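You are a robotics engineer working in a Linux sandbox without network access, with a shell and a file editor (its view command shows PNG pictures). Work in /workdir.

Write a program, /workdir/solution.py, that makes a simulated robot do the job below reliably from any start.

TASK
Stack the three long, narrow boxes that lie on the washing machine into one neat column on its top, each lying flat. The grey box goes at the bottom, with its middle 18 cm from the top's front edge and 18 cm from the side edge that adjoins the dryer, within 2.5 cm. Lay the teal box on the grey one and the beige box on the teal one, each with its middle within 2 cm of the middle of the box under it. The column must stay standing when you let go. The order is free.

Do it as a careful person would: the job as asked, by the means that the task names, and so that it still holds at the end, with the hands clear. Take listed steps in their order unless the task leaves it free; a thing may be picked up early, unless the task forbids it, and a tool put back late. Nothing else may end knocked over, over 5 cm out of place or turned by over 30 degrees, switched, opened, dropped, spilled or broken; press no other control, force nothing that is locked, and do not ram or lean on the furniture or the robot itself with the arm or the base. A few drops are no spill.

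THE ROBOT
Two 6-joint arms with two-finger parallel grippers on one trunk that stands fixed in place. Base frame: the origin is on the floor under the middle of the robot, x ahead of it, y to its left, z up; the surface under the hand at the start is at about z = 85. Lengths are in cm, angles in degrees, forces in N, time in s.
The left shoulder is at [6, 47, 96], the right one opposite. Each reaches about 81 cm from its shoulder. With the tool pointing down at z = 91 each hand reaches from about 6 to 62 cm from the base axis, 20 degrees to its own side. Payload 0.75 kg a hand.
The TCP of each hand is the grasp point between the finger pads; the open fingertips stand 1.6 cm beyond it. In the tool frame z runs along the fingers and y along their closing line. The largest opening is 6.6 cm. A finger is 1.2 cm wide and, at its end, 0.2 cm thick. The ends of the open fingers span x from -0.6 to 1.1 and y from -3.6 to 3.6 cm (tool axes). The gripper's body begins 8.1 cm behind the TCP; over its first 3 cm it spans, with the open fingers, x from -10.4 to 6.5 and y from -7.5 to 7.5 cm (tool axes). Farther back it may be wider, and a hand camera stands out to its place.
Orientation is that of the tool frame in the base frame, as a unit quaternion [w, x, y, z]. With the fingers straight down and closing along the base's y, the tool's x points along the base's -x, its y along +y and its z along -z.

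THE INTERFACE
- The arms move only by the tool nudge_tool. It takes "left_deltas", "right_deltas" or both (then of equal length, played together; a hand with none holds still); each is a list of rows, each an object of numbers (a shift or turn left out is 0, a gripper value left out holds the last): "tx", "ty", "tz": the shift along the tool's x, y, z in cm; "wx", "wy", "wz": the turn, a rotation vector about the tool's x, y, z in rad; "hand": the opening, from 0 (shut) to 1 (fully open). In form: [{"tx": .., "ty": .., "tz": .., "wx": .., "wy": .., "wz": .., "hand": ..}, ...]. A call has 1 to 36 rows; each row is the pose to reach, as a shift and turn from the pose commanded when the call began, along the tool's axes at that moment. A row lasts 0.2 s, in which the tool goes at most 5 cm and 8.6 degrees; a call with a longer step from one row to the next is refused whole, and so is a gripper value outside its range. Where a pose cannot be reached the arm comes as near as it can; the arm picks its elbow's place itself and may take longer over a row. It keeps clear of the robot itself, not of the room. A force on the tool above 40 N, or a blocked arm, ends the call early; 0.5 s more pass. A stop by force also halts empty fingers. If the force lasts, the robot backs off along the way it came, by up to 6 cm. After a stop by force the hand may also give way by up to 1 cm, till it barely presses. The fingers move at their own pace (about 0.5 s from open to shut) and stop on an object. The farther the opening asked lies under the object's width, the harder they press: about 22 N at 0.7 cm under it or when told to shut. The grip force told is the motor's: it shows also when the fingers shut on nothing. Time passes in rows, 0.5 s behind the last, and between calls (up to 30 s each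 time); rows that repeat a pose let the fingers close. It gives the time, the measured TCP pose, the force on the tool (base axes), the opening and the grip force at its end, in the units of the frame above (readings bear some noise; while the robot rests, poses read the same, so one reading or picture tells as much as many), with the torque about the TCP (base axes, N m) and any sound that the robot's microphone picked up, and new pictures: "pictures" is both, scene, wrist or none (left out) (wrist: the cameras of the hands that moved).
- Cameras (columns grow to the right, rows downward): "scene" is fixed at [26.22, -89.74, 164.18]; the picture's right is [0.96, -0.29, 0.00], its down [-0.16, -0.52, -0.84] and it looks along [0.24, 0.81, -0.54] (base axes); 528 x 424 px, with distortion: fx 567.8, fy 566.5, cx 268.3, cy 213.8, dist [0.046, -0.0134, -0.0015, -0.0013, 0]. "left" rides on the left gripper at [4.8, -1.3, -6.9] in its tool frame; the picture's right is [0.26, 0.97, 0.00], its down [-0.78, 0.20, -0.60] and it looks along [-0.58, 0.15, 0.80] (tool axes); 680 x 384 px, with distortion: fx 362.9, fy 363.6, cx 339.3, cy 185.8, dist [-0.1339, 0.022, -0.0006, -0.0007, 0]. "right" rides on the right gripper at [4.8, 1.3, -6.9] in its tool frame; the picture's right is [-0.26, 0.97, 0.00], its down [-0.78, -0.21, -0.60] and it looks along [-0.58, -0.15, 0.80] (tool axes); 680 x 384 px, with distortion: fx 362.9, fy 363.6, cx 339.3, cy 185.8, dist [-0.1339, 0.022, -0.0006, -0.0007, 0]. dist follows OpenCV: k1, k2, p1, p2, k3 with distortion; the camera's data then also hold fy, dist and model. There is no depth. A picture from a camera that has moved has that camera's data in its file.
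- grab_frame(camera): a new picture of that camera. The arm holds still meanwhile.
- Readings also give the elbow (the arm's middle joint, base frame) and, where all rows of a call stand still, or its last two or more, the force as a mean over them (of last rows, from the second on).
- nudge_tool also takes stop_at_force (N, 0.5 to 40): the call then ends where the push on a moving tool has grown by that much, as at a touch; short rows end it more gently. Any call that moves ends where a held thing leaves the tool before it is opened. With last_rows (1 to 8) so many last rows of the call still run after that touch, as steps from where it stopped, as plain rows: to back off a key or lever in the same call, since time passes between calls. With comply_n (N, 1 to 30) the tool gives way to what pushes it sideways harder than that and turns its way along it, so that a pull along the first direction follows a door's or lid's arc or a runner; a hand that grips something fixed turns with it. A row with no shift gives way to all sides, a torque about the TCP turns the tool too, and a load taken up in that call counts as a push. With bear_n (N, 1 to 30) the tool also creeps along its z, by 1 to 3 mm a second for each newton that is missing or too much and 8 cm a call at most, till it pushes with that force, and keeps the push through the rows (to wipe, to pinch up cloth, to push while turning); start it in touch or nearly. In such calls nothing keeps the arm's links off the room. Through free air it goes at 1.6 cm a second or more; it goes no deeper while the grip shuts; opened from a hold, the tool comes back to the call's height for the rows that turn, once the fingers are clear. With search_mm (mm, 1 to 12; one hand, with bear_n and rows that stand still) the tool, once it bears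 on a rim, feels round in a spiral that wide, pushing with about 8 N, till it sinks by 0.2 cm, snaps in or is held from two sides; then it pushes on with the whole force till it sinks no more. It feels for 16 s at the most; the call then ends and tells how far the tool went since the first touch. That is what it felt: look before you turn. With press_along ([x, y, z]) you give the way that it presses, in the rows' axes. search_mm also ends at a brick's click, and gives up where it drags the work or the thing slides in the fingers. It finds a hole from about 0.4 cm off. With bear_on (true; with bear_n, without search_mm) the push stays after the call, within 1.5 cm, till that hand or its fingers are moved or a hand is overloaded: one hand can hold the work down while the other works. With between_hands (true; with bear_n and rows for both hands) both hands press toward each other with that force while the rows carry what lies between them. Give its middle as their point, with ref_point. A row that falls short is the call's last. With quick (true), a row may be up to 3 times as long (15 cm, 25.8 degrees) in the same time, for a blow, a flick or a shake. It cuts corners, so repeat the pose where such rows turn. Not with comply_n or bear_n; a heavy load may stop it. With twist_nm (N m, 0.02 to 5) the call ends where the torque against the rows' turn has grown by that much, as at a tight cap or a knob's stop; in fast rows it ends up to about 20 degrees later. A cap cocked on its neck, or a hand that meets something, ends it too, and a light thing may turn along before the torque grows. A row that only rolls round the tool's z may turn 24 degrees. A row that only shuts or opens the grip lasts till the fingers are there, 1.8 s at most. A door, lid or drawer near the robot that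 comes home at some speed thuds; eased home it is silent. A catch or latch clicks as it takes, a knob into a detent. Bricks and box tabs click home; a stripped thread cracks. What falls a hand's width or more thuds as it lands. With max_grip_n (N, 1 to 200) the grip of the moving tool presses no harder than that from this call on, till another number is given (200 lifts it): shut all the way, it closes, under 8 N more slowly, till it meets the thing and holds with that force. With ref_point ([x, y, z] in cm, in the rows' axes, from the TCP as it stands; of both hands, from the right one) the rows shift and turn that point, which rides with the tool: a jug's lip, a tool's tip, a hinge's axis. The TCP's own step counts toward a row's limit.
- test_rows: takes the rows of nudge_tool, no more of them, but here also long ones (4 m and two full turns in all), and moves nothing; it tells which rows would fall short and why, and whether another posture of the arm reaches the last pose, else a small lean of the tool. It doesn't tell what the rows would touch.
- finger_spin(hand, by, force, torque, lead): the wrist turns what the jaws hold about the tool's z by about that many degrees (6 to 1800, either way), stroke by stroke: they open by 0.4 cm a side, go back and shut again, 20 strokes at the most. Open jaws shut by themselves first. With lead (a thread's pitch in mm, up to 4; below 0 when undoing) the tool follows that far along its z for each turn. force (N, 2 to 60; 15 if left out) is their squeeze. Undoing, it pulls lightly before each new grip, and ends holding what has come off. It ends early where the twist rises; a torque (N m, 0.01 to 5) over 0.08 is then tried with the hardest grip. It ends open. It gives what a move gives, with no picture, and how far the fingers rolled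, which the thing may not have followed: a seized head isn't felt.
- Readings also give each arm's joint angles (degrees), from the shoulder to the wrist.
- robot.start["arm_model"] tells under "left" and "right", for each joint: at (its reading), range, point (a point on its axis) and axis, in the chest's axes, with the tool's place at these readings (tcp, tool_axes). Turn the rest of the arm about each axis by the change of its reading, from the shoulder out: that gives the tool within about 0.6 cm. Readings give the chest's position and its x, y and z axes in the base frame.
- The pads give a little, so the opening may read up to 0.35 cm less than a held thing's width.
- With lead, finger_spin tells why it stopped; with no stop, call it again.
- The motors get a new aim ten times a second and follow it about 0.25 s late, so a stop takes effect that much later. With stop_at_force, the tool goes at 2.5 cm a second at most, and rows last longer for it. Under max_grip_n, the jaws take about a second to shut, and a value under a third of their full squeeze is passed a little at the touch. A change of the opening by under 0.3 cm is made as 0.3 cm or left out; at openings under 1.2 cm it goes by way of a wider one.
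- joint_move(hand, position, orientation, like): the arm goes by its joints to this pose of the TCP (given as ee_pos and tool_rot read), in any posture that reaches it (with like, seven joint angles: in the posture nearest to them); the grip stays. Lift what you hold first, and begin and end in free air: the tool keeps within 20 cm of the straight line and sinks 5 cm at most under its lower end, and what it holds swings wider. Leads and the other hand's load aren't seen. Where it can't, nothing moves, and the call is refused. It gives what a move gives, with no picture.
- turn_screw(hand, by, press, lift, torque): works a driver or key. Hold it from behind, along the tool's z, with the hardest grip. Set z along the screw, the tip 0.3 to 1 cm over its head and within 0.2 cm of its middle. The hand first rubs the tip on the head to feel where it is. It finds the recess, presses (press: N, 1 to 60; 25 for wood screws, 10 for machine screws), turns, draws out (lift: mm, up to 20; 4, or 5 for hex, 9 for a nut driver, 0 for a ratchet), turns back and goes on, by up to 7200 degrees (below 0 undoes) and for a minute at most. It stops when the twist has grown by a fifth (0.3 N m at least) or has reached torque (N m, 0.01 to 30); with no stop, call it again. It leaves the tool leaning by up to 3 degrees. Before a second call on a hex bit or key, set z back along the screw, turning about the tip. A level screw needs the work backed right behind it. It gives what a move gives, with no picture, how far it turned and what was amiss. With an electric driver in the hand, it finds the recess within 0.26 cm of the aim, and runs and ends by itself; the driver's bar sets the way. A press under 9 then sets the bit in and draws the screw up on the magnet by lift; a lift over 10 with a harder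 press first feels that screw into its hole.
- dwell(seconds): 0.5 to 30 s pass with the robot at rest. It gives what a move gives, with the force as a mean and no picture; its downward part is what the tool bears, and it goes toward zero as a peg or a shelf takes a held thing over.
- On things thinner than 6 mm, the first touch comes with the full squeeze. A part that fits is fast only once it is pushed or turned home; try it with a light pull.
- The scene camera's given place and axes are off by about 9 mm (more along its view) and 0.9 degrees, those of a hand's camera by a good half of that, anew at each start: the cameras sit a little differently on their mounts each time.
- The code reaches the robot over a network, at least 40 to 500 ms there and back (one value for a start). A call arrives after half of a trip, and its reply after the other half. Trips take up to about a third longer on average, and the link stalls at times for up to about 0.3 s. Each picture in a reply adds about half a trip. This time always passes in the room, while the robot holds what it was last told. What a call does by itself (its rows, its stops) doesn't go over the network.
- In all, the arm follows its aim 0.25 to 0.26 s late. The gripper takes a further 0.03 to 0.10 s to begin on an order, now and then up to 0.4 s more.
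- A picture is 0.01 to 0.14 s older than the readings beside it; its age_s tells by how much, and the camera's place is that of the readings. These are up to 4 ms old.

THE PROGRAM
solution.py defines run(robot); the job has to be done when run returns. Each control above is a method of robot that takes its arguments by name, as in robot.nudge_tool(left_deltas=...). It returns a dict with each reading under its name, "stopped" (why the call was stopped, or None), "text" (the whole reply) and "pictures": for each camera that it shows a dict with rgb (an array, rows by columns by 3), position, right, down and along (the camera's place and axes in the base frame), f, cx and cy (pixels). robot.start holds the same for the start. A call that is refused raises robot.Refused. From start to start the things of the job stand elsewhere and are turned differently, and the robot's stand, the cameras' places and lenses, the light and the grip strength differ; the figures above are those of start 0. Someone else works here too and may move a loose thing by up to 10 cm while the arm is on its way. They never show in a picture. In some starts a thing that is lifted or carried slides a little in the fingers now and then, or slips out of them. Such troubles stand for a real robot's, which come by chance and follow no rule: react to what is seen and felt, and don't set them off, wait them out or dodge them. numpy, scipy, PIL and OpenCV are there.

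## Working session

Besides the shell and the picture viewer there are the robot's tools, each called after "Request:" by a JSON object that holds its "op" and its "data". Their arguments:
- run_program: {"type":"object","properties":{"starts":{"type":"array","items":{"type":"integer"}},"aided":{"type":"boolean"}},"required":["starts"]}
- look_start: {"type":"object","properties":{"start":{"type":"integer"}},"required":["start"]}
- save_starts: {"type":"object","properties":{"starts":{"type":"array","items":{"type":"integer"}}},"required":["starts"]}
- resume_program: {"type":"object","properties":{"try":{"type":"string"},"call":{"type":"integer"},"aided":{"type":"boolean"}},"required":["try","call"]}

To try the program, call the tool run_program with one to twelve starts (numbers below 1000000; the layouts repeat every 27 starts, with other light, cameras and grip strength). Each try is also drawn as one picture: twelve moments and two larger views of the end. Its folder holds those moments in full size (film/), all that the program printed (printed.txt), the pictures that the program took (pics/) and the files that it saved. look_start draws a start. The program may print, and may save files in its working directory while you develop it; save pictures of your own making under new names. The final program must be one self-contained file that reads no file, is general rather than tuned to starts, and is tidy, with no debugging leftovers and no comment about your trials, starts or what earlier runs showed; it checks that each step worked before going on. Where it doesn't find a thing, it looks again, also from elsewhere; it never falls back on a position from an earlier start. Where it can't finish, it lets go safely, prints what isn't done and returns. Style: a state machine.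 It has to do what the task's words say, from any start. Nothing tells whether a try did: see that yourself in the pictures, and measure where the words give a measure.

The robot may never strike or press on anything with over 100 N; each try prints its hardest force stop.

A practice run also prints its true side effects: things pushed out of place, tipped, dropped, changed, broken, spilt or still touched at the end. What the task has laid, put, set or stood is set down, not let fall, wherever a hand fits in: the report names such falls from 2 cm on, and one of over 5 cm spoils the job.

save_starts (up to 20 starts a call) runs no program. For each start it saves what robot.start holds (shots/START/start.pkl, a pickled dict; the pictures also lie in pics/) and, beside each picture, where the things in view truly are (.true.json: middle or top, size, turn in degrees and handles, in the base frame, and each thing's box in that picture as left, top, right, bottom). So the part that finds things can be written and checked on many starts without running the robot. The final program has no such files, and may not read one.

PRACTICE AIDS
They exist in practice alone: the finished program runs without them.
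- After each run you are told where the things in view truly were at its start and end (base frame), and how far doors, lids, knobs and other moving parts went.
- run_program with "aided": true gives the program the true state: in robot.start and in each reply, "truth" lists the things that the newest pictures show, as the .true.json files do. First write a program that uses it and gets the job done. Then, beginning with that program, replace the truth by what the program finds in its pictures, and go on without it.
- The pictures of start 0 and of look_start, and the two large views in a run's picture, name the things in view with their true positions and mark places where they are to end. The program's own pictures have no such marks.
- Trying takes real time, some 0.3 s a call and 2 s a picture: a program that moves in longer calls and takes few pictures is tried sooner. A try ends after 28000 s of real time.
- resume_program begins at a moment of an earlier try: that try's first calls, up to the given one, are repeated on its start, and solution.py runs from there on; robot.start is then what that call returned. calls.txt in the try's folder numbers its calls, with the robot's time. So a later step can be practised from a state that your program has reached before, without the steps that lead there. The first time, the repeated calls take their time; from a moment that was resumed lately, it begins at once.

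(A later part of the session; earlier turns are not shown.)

Request:
{"op": "run_program", "data": {"starts": [145,147,122,123,124,125,126,127,128,129,130,131]}}

```text
start 145: the program ran to its end; ended at 309 s after 173 calls; force stops 0; side effects: none; picture: runs/021_start145/film.png
truly, at the start (base frame, cm): foil box middle [48.5, 23.1, 87.5], turned 0.0 degrees; washing machine top top [54.5, 10.0, 85.0], turned -90.0 degrees; cling wrap box middle [62.1, -13.0, 87.5], turned 0.0 degrees; baking paper box middle [50.1, 9.1, 87.5], turned 0.0 degrees; tumble dryer water tank middle [31.8, -34.2, 76.8], slid to 0.0 (shut 0.0, open 20.0); washing machine program dial middle [25.6, 10.5, 77.6], turned to 0.0 degrees (shut 0.0, open 315.0); linen towel middle [0.2, 100.0, 88.0], its own corners [[-20.7, 115.7, 88.0], [-21.2, 87.5, 88.0], [19.4, 85.7, 88.3], [19.9, 113.9, 88.0]], 100% lying open
truly, at the end (base frame, cm): foil box middle [44.9, -2.0, 87.5], turned -16.0 degrees; washing machine top top [54.5, 10.0, 85.0], turned -90.0 degrees; cling wrap box middle [44.9, -2.0, 92.5], turned -16.0 degrees; baking paper box middle [44.7, -2.0, 97.5], turned -17.0 degrees; washing machine program dial middle [25.6, 10.5, 77.6], turned to 0.0 degrees (shut 0.0, open 315.0)
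truly, parts that move: tumble dryer water tank slides from 0 (shut) to 200 (open) mm: 0 at the start, 0 to 0 on the way, 0 at the end; washing machine program dial turns from 0 (shut) to 315 (open) degrees: 0 at the start, 0 to 0 on the way, 0 at the end; washing machine start button slides from 0 (shut) to 2 (open) mm: -0 at the start, -0 to -0 on the way, -0 at the end; washing machine water valve turns from 0 (shut) to 90 (open) degrees: 90 at the start, 90 to 90 on the way, 90 at the end; washing machine power button slides from 0 (shut) to 2 (open) mm: -0 at the start, -0 to -0 on the way, -0 at the end; clothespin box lid turns from 0 (shut) to 100 (open) degrees: -0 at the start, -0 to -0 on the way, -0 at the end; tumble dryer program dial turns from 0 (shut) to 315 (open) degrees: 0 at the start, 0 to 0 on the way, 0 at the end; washing machine soap drawer slides from 0 (shut) to 200 (open) mm: 0 at the start, 0 to 0 on the way, 0 at the end
The grey box has slipped out of the fingers.
The column stands: grey 0.2 cm off, teal 0.1 cm off, beige 0.1 cm off

start 147: the program ran to its end; ended at 237 s after 122 calls; force stops 0; side effects: none; picture: runs/021_start147/film.png
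truly, at the start (base frame, cm): foil box middle [51.6, 29.1, 87.5], turned 0.0 degrees; cling wrap box middle [62.7, -9.1, 87.5], turned 0.0 degrees; baking paper box middle [57.3, 17.8, 87.5], turned 0.0 degrees; washing machine start button middle [26.4, -10.5, 76.0], slid to -0.0 (shut 0.0, open 0.2); tumble dryer water tank middle [31.8, -29.2, 76.8], slid to 0.0 (shut 0.0, open 20.0); washing machine soap drawer middle [34.7, 33.6, 77.0], slid to 0.0 (shut 0.0, open 20.0)
truly, at the end (base frame, cm): foil box middle [44.8, 3.0, 87.5], turned -1.0 degrees; washing machine top top [54.5, 15.0, 85.0], turned -90.0 degrees; cling wrap box middle [44.7, 2.7, 92.5], turned -1.0 degrees; baking paper box middle [44.6, 2.6, 97.5], turned -1.0 degrees
truly, parts that move: washing machine start button slides from 0 (shut) to 2 (open) mm: -0 at the start, -0 to -0 on the way, -0 at the end; tumble dryer water tank slides from 0 (shut) to 200 (open) mm: 0 at the start, 0 to 0 on the way, 0 at the end; washing machine soap drawer slides from 0 (shut) to 200 (open) mm: 0 at the start, 0 to 0 on the way, 0 at the end; washing machine water valve turns from 0 (shut) to 90 (open) degrees: 90 at the start, 90 to 90 on the way, 90 at the end; washing machine power button slides from 0 (shut) to 2 (open) mm: -0 at the start, -0 to -0 on the way, -0 at the end; clothespin box lid turns from 0 (shut) to 100 (open) degrees: -0 at the start, -0 to -0 on the way, -0 at the end; tumble dryer program dial turns from 0 (shut) to 315 (open) degrees: 0 at the start, 0 to 0 on the way, 0 at the end; washing machine program dial turns from 0 (shut) to 315 (open) degrees: 0 at the start, 0 to 0 on the way, 0 at the end
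The column stands: grey 0.1 cm off, teal 0.2 cm off, beige 0.2 cm off

start 122: the program ran to its end; ended at 171 s after 109 calls; force stops 0; side effects: none; picture: runs/021_start122/film.png
truly, at the start (base frame, cm): foil box middle [61.3, 29.4, 87.5], turned 0.0 degrees; cling wrap box middle [53.3, -8.2, 87.5], turned 0.0 degrees; baking paper box middle [56.9, 17.5, 87.5], turned 0.0 degrees; washing machine power button middle [26.4, 0.0, 76.0], slid to -0.0 (shut 0.0, open 0.2); washing machine start button middle [26.4, -10.5, 76.0], slid to -0.0 (shut 0.0, open 0.2); tumble dryer water tank middle [31.8, -29.2, 76.8], slid to 0.0 (shut 0.0, open 20.0); linen towel middle [0.2, 105.0, 88.0], its own corners [[-20.7, 120.7, 88.0], [-21.1, 92.5, 88.0], [19.4, 90.7, 88.3], [19.9, 118.9, 88.0]], 100% lying open
truly, at the end (base frame, cm): foil box middle [44.6, 2.6, 87.5], turned 0.0 degrees; washing machine top top [54.5, 15.0, 85.0], turned -90.0 degrees; cling wrap box middle [44.6, 2.4, 92.5], turned 0.0 degrees; baking paper box middle [44.3, 2.5, 97.5], turned 1.0 degrees; washing machine program dial middle [25.6, 15.5, 77.6], turned to 0.0 degrees (shut 0.0, open 315.0)
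truly, parts that move: washing machine power button slides from 0 (shut) to 2 (open) mm: -0 at the start, -0 to -0 on the way, -0 at the end; washing machine start button slides from 0 (shut) to 2 (open) mm: -0 at the start, -0 to -0 on the way, -0 at the end; tumble dryer water tank slides from 0 (shut) to 200 (open) mm: 0 at the start, 0 to 0 on the way, 0 at the end; washing machine program dial turns from 0 (shut) to 315 (open) degrees: 0 at the start, 0 to 0 on the way, 0 at the end; washing machine water valve turns from 0 (shut) to 90 (open) degrees: 90 at the start, 90 to 90 on the way, 90 at the end; clothespin box lid turns from 0 (shut) to 100 (open) degrees: -0 at the start, -0 to -0 on the way, -0 at the end; washing machine soap drawer slides from 0 (shut) to 200 (open) mm: 0 at the start, 0 to 0 on the way, 0 at the end; tumble dryer program dial turns from 0 (shut) to 315 (open) degrees: 0 at the start, 0 to 0 on the way, 0 at the end
A box is not seen where it was.
The column stands: grey 0.4 cm off, teal 0.0 cm off, beige 0.2 cm off

start 123: the program ran to its end; ended at 198 s after 127 calls; force stops 0; side effects: none; picture: runs/021_start123/film.png
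truly, at the start (base frame, cm): foil box middle [52.1, 34.0, 87.5], turned 0.0 degrees; washing machine top top [54.5, 20.0, 85.0], turned -90.0 degrees; cling wrap box middle [55.8, -5.6, 87.5], turned 0.0 degrees; baking paper box middle [53.5, 16.3, 87.5], turned 0.0 degrees; washing machine start button middle [26.4, -5.5, 76.0], slid to -0.0 (shut 0.0, open 0.2); tumble dryer water tank middle [31.8, -24.2, 76.8], slid to 0.0 (shut 0.0, open 20.0); washing machine program dial middle [25.6, 20.5, 77.6], turned to 0.0 degrees (shut 0.0, open 315.0); washing machine soap drawer middle [34.7, 38.5, 77.0], slid to 0.0 (shut 0.0, open 20.0)
truly, at the end (base frame, cm): foil box middle [44.8, 7.3, 87.5], turned 1.0 degrees; washing machine top top [54.5, 20.0, 85.0], turned -90.0 degrees; cling wrap box middle [44.7, 7.2, 92.5], turned 1.0 degrees; baking paper box middle [44.5, 7.3, 97.5], turned 2.0 degrees; washing machine program dial middle [25.6, 20.5, 77.6], turned to 0.0 degrees (shut 0.0, open 315.0)
truly, parts that move: washing machine start button slides from 0 (shut) to 2 (open) mm: -0 at the start, -0 to -0 on the way, -0 at the end; tumble dryer water tank slides from 0 (shut) to 200 (open) mm: 0 at the start, 0 to 0 on the way, 0 at the end; washing machine program dial turns from 0 (shut) to 315 (open) degrees: 0 at the start, 0 to 0 on the way, 0 at the end; washing machine soap drawer slides from 0 (shut) to 200 (open) mm: 0 at the start, 0 to 0 on the way, 0 at the end; washing machine water valve turns from 0 (shut) to 90 (open) degrees: 90 at the start, 90 to 90 on the way, 90 at the end; washing machine power button slides from 0 (shut) to 2 (open) mm: -0 at the start, -0 to -0 on the way, -0 at the end; clothespin box lid turns from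 0 (shut) to 100 (open) degrees: -0 at the start, -0 to -0 on the way, -0 at the end; tumble dryer program dial turns from 0 (shut) to 315 (open) degrees: 0 at the start, 0 to 0 on the way, 0 at the end
The column stands: grey 0.6 cm off, teal 0.1 cm off, beige 0.1 cm off

start 124: the program ran to its end; ended at 236 s after 137 calls; force stops 0; side effects: none; picture: runs/021_start124/film.png
truly, at the start (base frame, cm): foil box middle [58.2, 32.3, 87.5], turned 0.0 degrees; washing machine top top [54.5, 20.0, 85.0], turned -90.0 degrees; cling wrap box middle [56.5, -3.2, 87.5], turned 0.0 degrees; baking paper box middle [48.1, 16.5, 87.5], turned 0.0 degrees; washing machine start button middle [26.4, -5.5, 76.0], slid to -0.0 (shut 0.0, open 0.2); tumble dryer water tank middle [31.8, -24.2, 76.8], slid to 0.0 (shut 0.0, open 20.0); washing machine program dial middle [25.6, 20.5, 77.6], turned to 0.0 degrees (shut 0.0, open 315.0); washing machine soap drawer middle [34.7, 38.6, 77.0], slid to 0.0 (shut 0.0, open 20.0)
truly, at the end (base frame, cm): foil box middle [45.0, 7.4, 87.5], turned 0.0 degrees; washing machine top top [54.5, 20.0, 85.0], turned -90.0 degrees; cling wrap box middle [44.9, 7.3, 92.5], turned 0.0 degrees; baking paper box middle [44.9, 7.4, 97.5], turned -1.0 degrees; washing machine program dial middle [25.6, 20.5, 77.6], turned to 0.0 degrees (shut 0.0, open 315.0)
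truly, parts that move: washing machine start button slides from 0 (shut) to 2 (open) mm: -0 at the start, -0 to -0 on the way, -0 at the end; tumble dryer water tank slides from 0 (shut) to 200 (open) mm: 0 at the start, 0 to 0 on the way, 0 at the end; washing machine program dial turns from 0 (shut) to 315 (open) degrees: 0 at the start, 0 to 0 on the way, 0 at the end; washing machine soap drawer slides from 0 (shut) to 200 (open) mm: 0 at the start, 0 to 0 on the way, 0 at the end; washing machine power button slides from 0 (shut) to 2 (open) mm: -0 at the start, -0 to -0 on the way, -0 at the end; washing machine water valve turns from 0 (shut) to 90 (open) degrees: 90 at the start, 90 to 90 on the way, 90 at the end; tumble dryer program dial turns from 0 (shut) to 315 (open) degrees: 0 at the start, 0 to 0 on the way, 0 at the end; washing machine drum turns from 0 (shut) to 120 (open) degrees: 0 at the start, 0 to 0 on the way, 0 at the end
The beige box has slipped out of the fingers.
The column stands: grey 0.5 cm off, teal 0.2 cm off, beige 0.2 cm off

start 125: the program ran to its end; ended at 278 s after 152 calls; force stops 0; side effects: none; picture: runs/021_start125/film.png
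truly, at the start (base frame, cm): foil box middle [50.8, 26.5, 87.5], turned 0.0 degrees; cling wrap box middle [56.4, -10.0, 87.5], turned 0.0 degrees; baking paper box middle [55.9, 17.7, 87.5], turned 0.0 degrees; washing machine start button middle [26.4, -10.5, 76.0], slid to -0.0 (shut 0.0, open 0.2); washing machine power button middle [26.4, 0.0, 76.0], slid to -0.0 (shut 0.0, open 0.2); washing machine program dial middle [25.6, 15.5, 77.6], turned to 0.0 degrees (shut 0.0, open 315.0); tumble dryer water tank middle [31.8, -29.2, 76.8], slid to 0.0 (shut 0.0, open 20.0); washing machine soap drawer middle [34.7, 33.5, 77.0], slid to 0.0 (shut 0.0, open 20.0)
truly, at the end (base frame, cm): foil box middle [44.6, 2.8, 87.5], turned 0.0 degrees; washing machine top top [54.5, 15.0, 85.0], turned -90.0 degrees; cling wrap box middle [44.4, 3.0, 92.5], turned 0.0 degrees; baking paper box middle [44.1, 2.9, 97.5], turned 0.0 degrees; washing machine program dial middle [25.6, 15.5, 77.6], turned to 0.0 degrees (shut 0.0, open 315.0); tumble dryer water tank middle [31.8, -29.2, 76.8], slid to 0.0 (shut 0.0, open 20.0)
truly, parts that move: washing machine start button slides from 0 (shut) to 2 (open) mm: -0 at the start, -0 to -0 on the way, -0 at the end; washing machine power button slides from 0 (shut) to 2 (open) mm: -0 at the start, -0 to -0 on the way, -0 at the end; washing machine program dial turns from 0 (shut) to 315 (open) degrees: 0 at the start, 0 to 0 on the way, 0 at the end; tumble dryer water tank slides from 0 (shut) to 200 (open) mm: 0 at the start, 0 to 0 on the way, 0 at the end; washing machine soap drawer slides from 0 (shut) to 200 (open) mm: 0 at the start, 0 to 0 on the way, 0 at the end; washing machine water valve turns from 0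 (shut) to 90 (open) degrees: 90 at the start, 90 to 90 on the way, 90 at the end; clothespin box lid turns from 0 (shut) to 100 (open) degrees: -0 at the start, -0 to -0 on the way, -0 at the end; tumble dryer program dial turns from 0 (shut) to 315 (open) degrees: 0 at the start, 0 to 0 on the way, 0 at the end
The grey box has slipped out of the fingers.
The grey box has slipped out of the fingers.
The grey box has slipped out of the fingers.
The column stands: grey 0.2 cm off, teal 0.4 cm off, beige 0.2 cm off

start 126: the program ran to its end; ended at 174 s after 113 calls; force stops 0; side effects: none; picture: runs/021_start126/film.png
truly, at the start (base frame, cm): foil box middle [54.0, 31.0, 87.5], turned 0.0 degrees; cling wrap box middle [57.9, -3.4, 87.5], turned 0.0 degrees; baking paper box middle [56.8, 22.8, 87.5], turned 0.0 degrees; washing machine soap drawer middle [34.7, 38.5, 77.0], slid to 0.0 (shut 0.0, open 20.0); washing machine start button middle [26.4, -5.5, 76.0], slid to -0.0 (shut 0.0, open 0.2); washing machine power button middle [26.4, 5.0, 76.0], slid to -0.0 (shut 0.0, open 0.2); washing machine program dial middle [25.6, 20.5, 77.6], turned to 0.0 degrees (shut 0.0, open 315.0); tumble dryer water tank middle [31.8, -24.2, 76.8], slid to 0.0 (shut 0.0, open 20.0)
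truly, at the end (base frame, cm): foil box middle [45.1, 8.0, 87.5], turned 0.0 degrees; washing machine top top [54.5, 20.0, 85.0], turned -90.0 degrees; cling wrap box middle [45.2, 8.2, 92.5], turned 0.0 degrees; baking paper box middle [45.1, 8.4, 97.5], turned 0.0 degrees; washing machine program dial middle [25.6, 20.5, 77.6], turned to 0.0 degrees (shut 0.0, open 315.0)
truly, parts that move: washing machine soap drawer slides from 0 (shut) to 200 (open) mm: 0 at the start, 0 to 0 on the way, 0 at the end; washing machine start button slides from 0 (shut) to 2 (open) mm: -0 at the start, -0 to -0 on the way, -0 at the end; washing machine power button slides from 0 (shut) to 2 (open) mm: -0 at the start, -0 to -0 on the way, -0 at the end; washing machine program dial turns from 0 (shut) to 315 (open) degrees: 0 at the start, 0 to 0 on the way, 0 at the end; tumble dryer water tank slides from 0 (shut) to 200 (open) mm: 0 at the start, 0 to 0 on the way, 0 at the end; washing machine water valve turns from 0 (shut) to 90 (open) degrees: 90 at the start, 90 to 90 on the way, 90 at the end; tumble dryer program dial turns from 0 (shut) to 315 (open) degrees: 0 at the start, 0 to 0 on the way, 0 at the end; washing machine drum turns from 0 (shut) to 120 (open) degrees: 0 at the start, 0 to 0 on the way, 0 at the end
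The grey box has slipped out of the fingers.
The column stands: grey 0.3 cm off, teal 0.2 cm off, beige 0.2 cm off

start 127: the program ran to its end; ended at 181 s after 107 calls; force stops 0; side effects: none; picture: runs/021_start127/film.png
truly, at the start (base frame, cm): foil box middle [59.0, 36.5, 87.5], turned 0.0 degrees; cling wrap box middle [49.4, 0.2, 87.5], turned 0.0 degrees; baking paper box middle [59.4, 26.1, 87.5], turned 0.0 degrees; tumble dryer water tank middle [31.8, -19.2, 76.8], slid to 0.0 (shut 0.0, open 20.0); washing machine program dial middle [25.6, 25.5, 77.6], turned to 0.0 degrees (shut 0.0, open 315.0)
truly, at the end (base frame, cm): foil box middle [44.6, 13.0, 87.5], turned -1.0 degrees; washing machine top top [54.5, 25.0, 85.0], turned -90.0 degrees; cling wrap box middle [44.5, 12.8, 92.5], turned -2.0 degrees; baking paper box middle [44.2, 12.8, 97.5], turned -1.0 degrees; washing machine program dial middle [25.6, 25.5, 77.6], turned to 0.0 degrees (shut 0.0, open 315.0); tumble dryer program dial middle [23.6, -37.5, 77.6], turned to 0.0 degrees (shut 0.0, open 315.0); hand towel middle [40.3, -40.0, 85.8], its own corners [[23.2, -27.5, 79.3], [22.6, -28.3, 80.4], [21.7, -28.7, 81.1], [21.5, -27.9, 84.1]], 24% lying open; tumble dryer water tank middle [31.8, -19.2, 76.8], slid to 0.0 (shut 0.0, open 20.0); washing machine power button middle [26.4, 10.0, 76.0], slid to -0.0 (shut 0.0, open 0.2)
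truly, parts that move: tumble dryer water tank slides from 0 (shut) to 200 (open) mm: 0 at the start, 0 to 0 on the way, 0 at the end; washing machine program dial turns from 0 (shut) to 315 (open) degrees: 0 at the start, 0 to 0 on the way, 0 at the end; tumble dryer program dial turns from 0 (shut) to 315 (open) degrees: 0 at the start, 0 to 0 on the way, 0 at the end; washing machine start button slides from 0 (shut) to 2 (open) mm: -0 at the start, -0 to -0 on the way, -0 at the end; washing machine power button slides from 0 (shut) to 2 (open) mm: -0 at the start, -0 to -0 on the way, -0 at the end; washing machine water valve turns from 0 (shut) to 90 (open) degrees: 90 at the start, 90 to 90 on the way, 90 at the end; clothespin box lid turns from 0 (shut) to 100 (open) degrees: -0 at the start, -0 to -0 on the way, -0 at the end; washing machine soap drawer slides from 0 (shut) to 200 (open) mm: 0 at the start, 0 to 0 on the way, 0 at the end
A box is not seen where it was.
The column stands: grey 0.2 cm off, teal 0.2 cm off, beige 0.2 cm off

start 128: the program ran to its end; ended at 156 s after 104 calls; force stops 0; side effects: none; picture: runs/021_start128/film.png
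truly, at the start (base frame, cm): foil box middle [58.9, 33.0, 87.5], turned 0.0 degrees; washing machine top top [54.5, 20.0, 85.0], turned -90.0 degrees; cling wrap box middle [51.3, -5.2, 87.5], turned 0.0 degrees; baking paper box middle [48.5, 20.4, 87.5], turned 0.0 degrees; washing machine start button middle [26.4, -5.5, 76.0], slid to -0.0 (shut 0.0, open 0.2); washing machine program dial middle [25.6, 20.5, 77.6], turned to 0.0 degrees (shut 0.0, open 315.0); tumble dryer water tank middle [31.8, -24.2, 76.8], slid to 0.0 (shut 0.0, open 20.0)
truly, at the end (base frame, cm): foil box middle [44.6, 7.4, 87.5], turned 1.0 degrees; washing machine top top [54.5, 20.0, 85.0], turned -90.0 degrees; cling wrap box middle [44.7, 7.3, 92.5], turned 1.0 degrees; baking paper box middle [44.3, 7.1, 97.5], turned 1.0 degrees; washing machine program dial middle [25.6, 20.5, 77.6], turned to 0.0 degrees (shut 0.0, open 315.0)
truly, parts that move: washing machine start button slides from 0 (shut) to 2 (open) mm: -0 at the start, -0 to -0 on the way, -0 at the end; washing machine program dial turns from 0 (shut) to 315 (open) degrees: 0 at the start, 0 to 0 on the way, 0 at the end; tumble dryer water tank slides from 0 (shut) to 200 (open) mm: 0 at the start, 0 to 0 on the way, 0 at the end; washing machine water valve turns from 0 (shut) to 90 (open) degrees: 90 at the start, 90 to 90 on the way, 90 at the end; washing machine power button slides from 0 (shut) to 2 (open) mm: -0 at the start, -0 to -0 on the way, -0 at the end; clothespin box lid turns from 0 (shut) to 100 (open) degrees: -0 at the start, -0 to -0 on the way, -0 at the end; washing machine soap drawer slides from 0 (shut) to 200 (open) mm: 0 at the start, 0 to 0 on the way, 0 at the end; tumble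 dryer program dial turns from 0 (shut) to 315 (open) degrees: 0 at the start, 0 to 0 on the way, 0 at the end
The column stands: grey 0.5 cm off, teal 0.2 cm off, beige 0.4 cm off

start 129: the program ran to its end; ended at 238 s after 143 calls; force stops 0; side effects: none; picture: runs/021_start129/film.png
truly, at the start (base frame, cm): foil box middle [52.4, 34.9, 87.5], turned 0.0 degrees; washing machine top top [54.5, 20.0, 85.0], turned -90.0 degrees; cling wrap box middle [54.3, -3.5, 87.5], turned 0.0 degrees; baking paper box middle [49.1, 17.1, 87.5], turned 0.0 degrees; washing machine start button middle [26.4, -5.5, 76.0], slid to -0.0 (shut 0.0, open 0.2); washing machine program dial middle [25.6, 20.5, 77.6], turned to 0.0 degrees (shut 0.0, open 315.0); washing machine soap drawer middle [34.7, 38.6, 77.0], slid to 0.0 (shut 0.0, open 20.0); tumble dryer water tank middle [31.8, -24.2, 76.8], slid to 0.0 (shut 0.0, open 20.0)
truly, at the end (base frame, cm): foil box middle [44.7, 8.7, 87.5], turned 2.0 degrees; washing machine top top [54.5, 20.0, 85.0], turned -90.0 degrees; cling wrap box middle [44.6, 8.6, 92.5], turned 2.0 degrees; baking paper box middle [44.5, 8.8, 97.5], turned 2.0 degrees; washing machine program dial middle [25.6, 20.5, 77.6], turned to 0.0 degrees (shut 0.0, open 315.0); tumble dryer water tank middle [31.8, -24.2, 76.8], slid to 0.0 (shut 0.0, open 20.0)
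truly, parts that move: washing machine start button slides from 0 (shut) to 2 (open) mm: -0 at the start, -0 to -0 on the way, -0 at the end; washing machine program dial turns from 0 (shut) to 315 (open) degrees: 0 at the start, 0 to 0 on the way, 0 at the end; washing machine soap drawer slides from 0 (shut) to 200 (open) mm: 0 at the start, 0 to 0 on the way, 0 at the end; tumble dryer water tank slides from 0 (shut) to 200 (open) mm: 0 at the start, 0 to 0 on the way, 0 at the end; washing machine water valve turns from 0 (shut) to 90 (open) degrees: 90 at the start, 90 to 90 on the way, 90 at the end; washing machine power button slides from 0 (shut) to 2 (open) mm: -0 at the start, -0 to -0 on the way, -0 at the end; clothespin box lid turns from 0 (shut) to 100 (open) degrees: -0 at the start, -0 to -0 on the way, -0 at the end; tumble dryer program dial turns from 0 (shut) to 315 (open) degrees: 0 at the start, 0 to 0 on the way, 0 at the end
The beige box has slipped out of the fingers.
The column stands: grey 1.0 cm off, teal 0.1 cm off, beige 0.3 cm off

start 130: the program ran to its end; ended at 154 s after 94 calls; force stops 0; side effects: none; picture: runs/021_start130/film.png
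truly, at the start (base frame, cm): foil box middle [51.2, 27.2, 87.5], turned 0.0 degrees; cling wrap box middle [52.3, -10.2, 87.5], turned 0.0 degrees; baking paper box middle [51.1, 14.0, 87.5], turned 0.0 degrees; washing machine start button middle [26.4, -10.5, 76.0], slid to -0.0 (shut 0.0, open 0.2); washing machine soap drawer middle [34.7, 33.6, 77.0], slid to 0.0 (shut 0.0, open 20.0); tumble dryer water tank middle [31.8, -29.2, 76.8], slid to 0.0 (shut 0.0, open 20.0)
truly, at the end (base frame, cm): foil box middle [44.8, 2.8, 87.5], turned 0.0 degrees; washing machine top top [54.5, 15.0, 85.0], turned -90.0 degrees; cling wrap box middle [44.6, 2.8, 92.5], turned 1.0 degrees; baking paper box middle [44.4, 3.0, 97.5], turned 0.0 degrees; washing machine program dial middle [25.6, 15.5, 77.6], turned to 0.0 degrees (shut 0.0, open 315.0); tumble dryer water tank middle [31.8, -29.2, 76.8], slid to 0.0 (shut 0.0, open 20.0)
truly, parts that move: washing machine start button slides from 0 (shut) to 2 (open) mm: -0 at the start, -0 to -0 on the way, -0 at the end; washing machine soap drawer slides from 0 (shut) to 200 (open) mm: 0 at the start, 0 to 0 on the way, 0 at the end; tumble dryer water tank slides from 0 (shut) to 200 (open) mm: 0 at the start, 0 to 0 on the way, 0 at the end; washing machine program dial turns from 0 (shut) to 315 (open) degrees: 0 at the start, 0 to 0 on the way, 0 at the end; washing machine power button slides from 0 (shut) to 2 (open) mm: -0 at the start, -0 to -0 on the way, -0 at the end; washing machine water valve turns from 0 (shut) to 90 (open) degrees: 90 at the start, 90 to 90 on the way, 90 at the end; clothespin box lid turns from 0 (shut) to 100 (open) degrees: -0 at the start, -0 to -0 on the way, -0 at the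 end; washing machine drum turns from 0 (shut) to 120 (open) degrees: 0 at the start, 0 to 0 on the way, 0 at the end
The grey box has slipped out of the fingers.
The column stands: grey 0.1 cm off, teal 0.2 cm off, beige 0.3 cm off

start 131: the program ran to its end; ended at 208 s after 130 calls; force stops 0; side effects: none; picture: runs/021_start131/film.png
truly, at the start (base frame, cm): foil box middle [58.6, 32.2, 87.5], turned 0.0 degrees; cling wrap box middle [56.3, -4.2, 87.5], turned 0.0 degrees; baking paper box middle [51.0, 16.6, 87.5], turned 0.0 degrees; washing machine start button middle [26.4, -5.5, 76.0], slid to -0.0 (shut 0.0, open 0.2); washing machine power button middle [26.4, 5.0, 76.0], slid to -0.0 (shut 0.0, open 0.2); tumble dryer water tank middle [31.8, -24.2, 76.8], slid to 0.0 (shut 0.0, open 20.0); washing machine program dial middle [25.6, 20.5, 77.6], turned to 0.0 degrees (shut 0.0, open 315.0); detergent cup middle [78.9, 43.0, 88.5], turned -90.0 degrees
truly, at the end (base frame, cm): foil box middle [45.1, 7.4, 87.5], turned 0.0 degrees; washing machine top top [54.5, 20.0, 85.0], turned -90.0 degrees; cling wrap box middle [44.9, 7.6, 92.5], turned -1.0 degrees; baking paper box middle [44.7, 7.6, 97.5], turned -1.0 degrees; washing machine program dial middle [25.6, 20.5, 77.6], turned to 0.0 degrees (shut 0.0, open 315.0); tumble dryer program dial middle [23.6, -42.5, 77.6], turned to 0.0 degrees (shut 0.0, open 315.0)
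truly, parts that move: washing machine start button slides from 0 (shut) to 2 (open) mm: -0 at the start, -0 to -0 on the way, -0 at the end; washing machine power button slides from 0 (shut) to 2 (open) mm: -0 at the start, -0 to -0 on the way, -0 at the end; tumble dryer water tank slides from 0 (shut) to 200 (open) mm: 0 at the start, 0 to 0 on the way, 0 at the end; washing machine program dial turns from 0 (shut) to 315 (open) degrees: 0 at the start, 0 to 0 on the way, 0 at the end; tumble dryer program dial turns from 0 (shut) to 315 (open) degrees: 0 at the start, 0 to 0 on the way, 0 at the end; washing machine water valve turns from 0 (shut) to 90 (open) degrees: 90 at the start, 90 to 90 on the way, 90 at the end; washing machine soap drawer slides from 0 (shut) to 200 (open) mm: 0 at the start, 0 to 0 on the way, 0 at the end; washing machine drum turns from 0 (shut) to 120 (open) degrees: 0 at the start, 0 to 0 on the way, 0 at the end
A box is not seen where it was.
The column stands: grey 0.4 cm off, teal 0.2 cm off, beige 0.2 cm off
```

View /workdir/runs/021_start125/film.png

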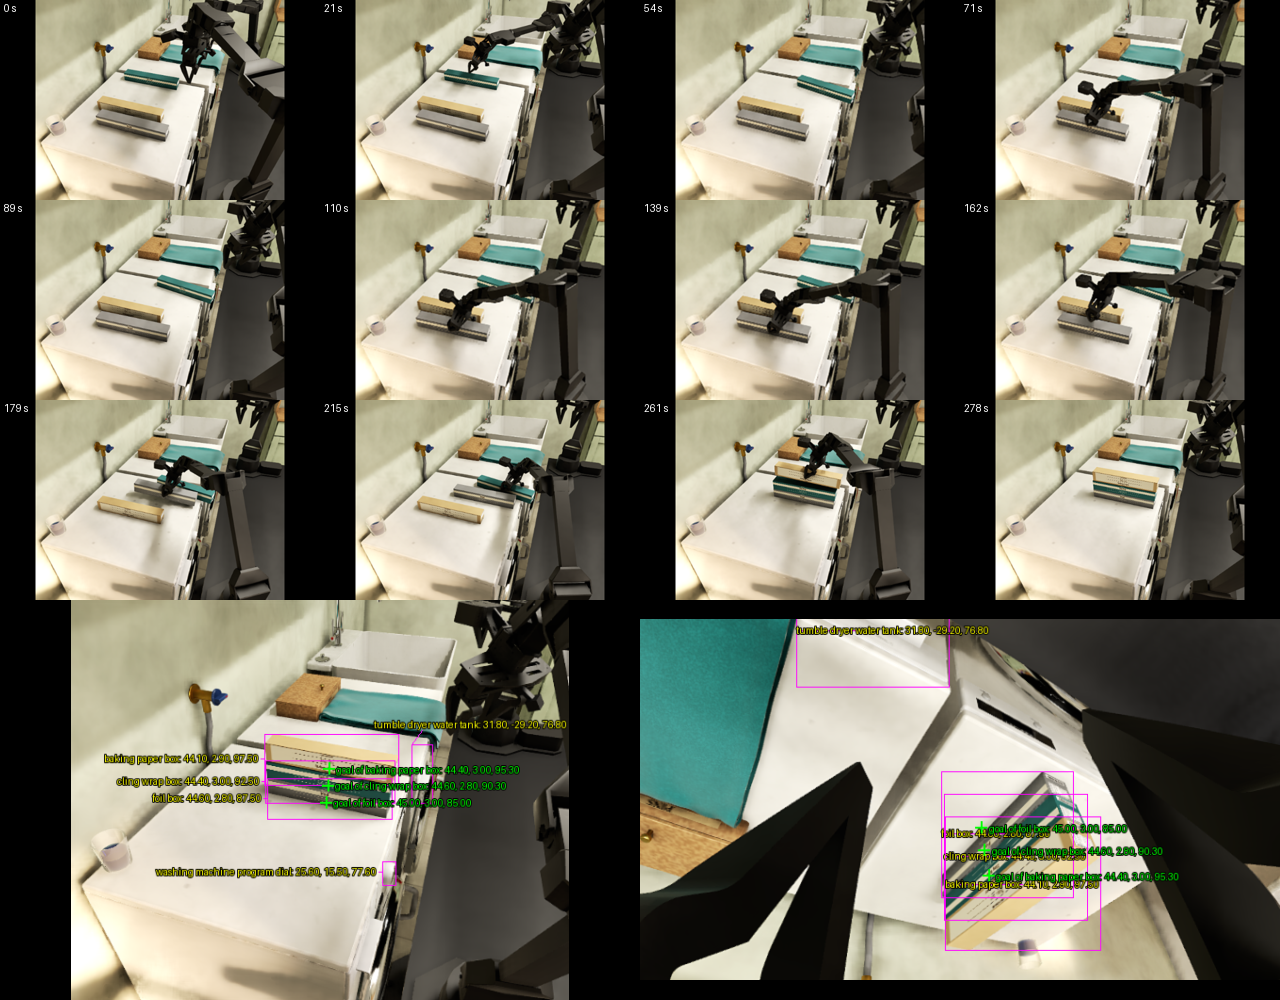

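```bash
cd /workdir && cp solution.py solution_final_a.py && md5sum solution.py && ls runs/021_start125 && grep -c . runs/021_start125/calls.txt && tail -5 runs/021_start125/calls.txt
```

```text
57a18d0f67f8daac158be86f21ca5882  solution.py
calls.txt
film
film.png
pics
printed.txt
solution.py
152
148 270.3 s nudge_tool
149 276.3 s nudge_tool
150 276.6 s grab_frame
151 277.1 s grab_frame
152 277.6 s grab_frame
```

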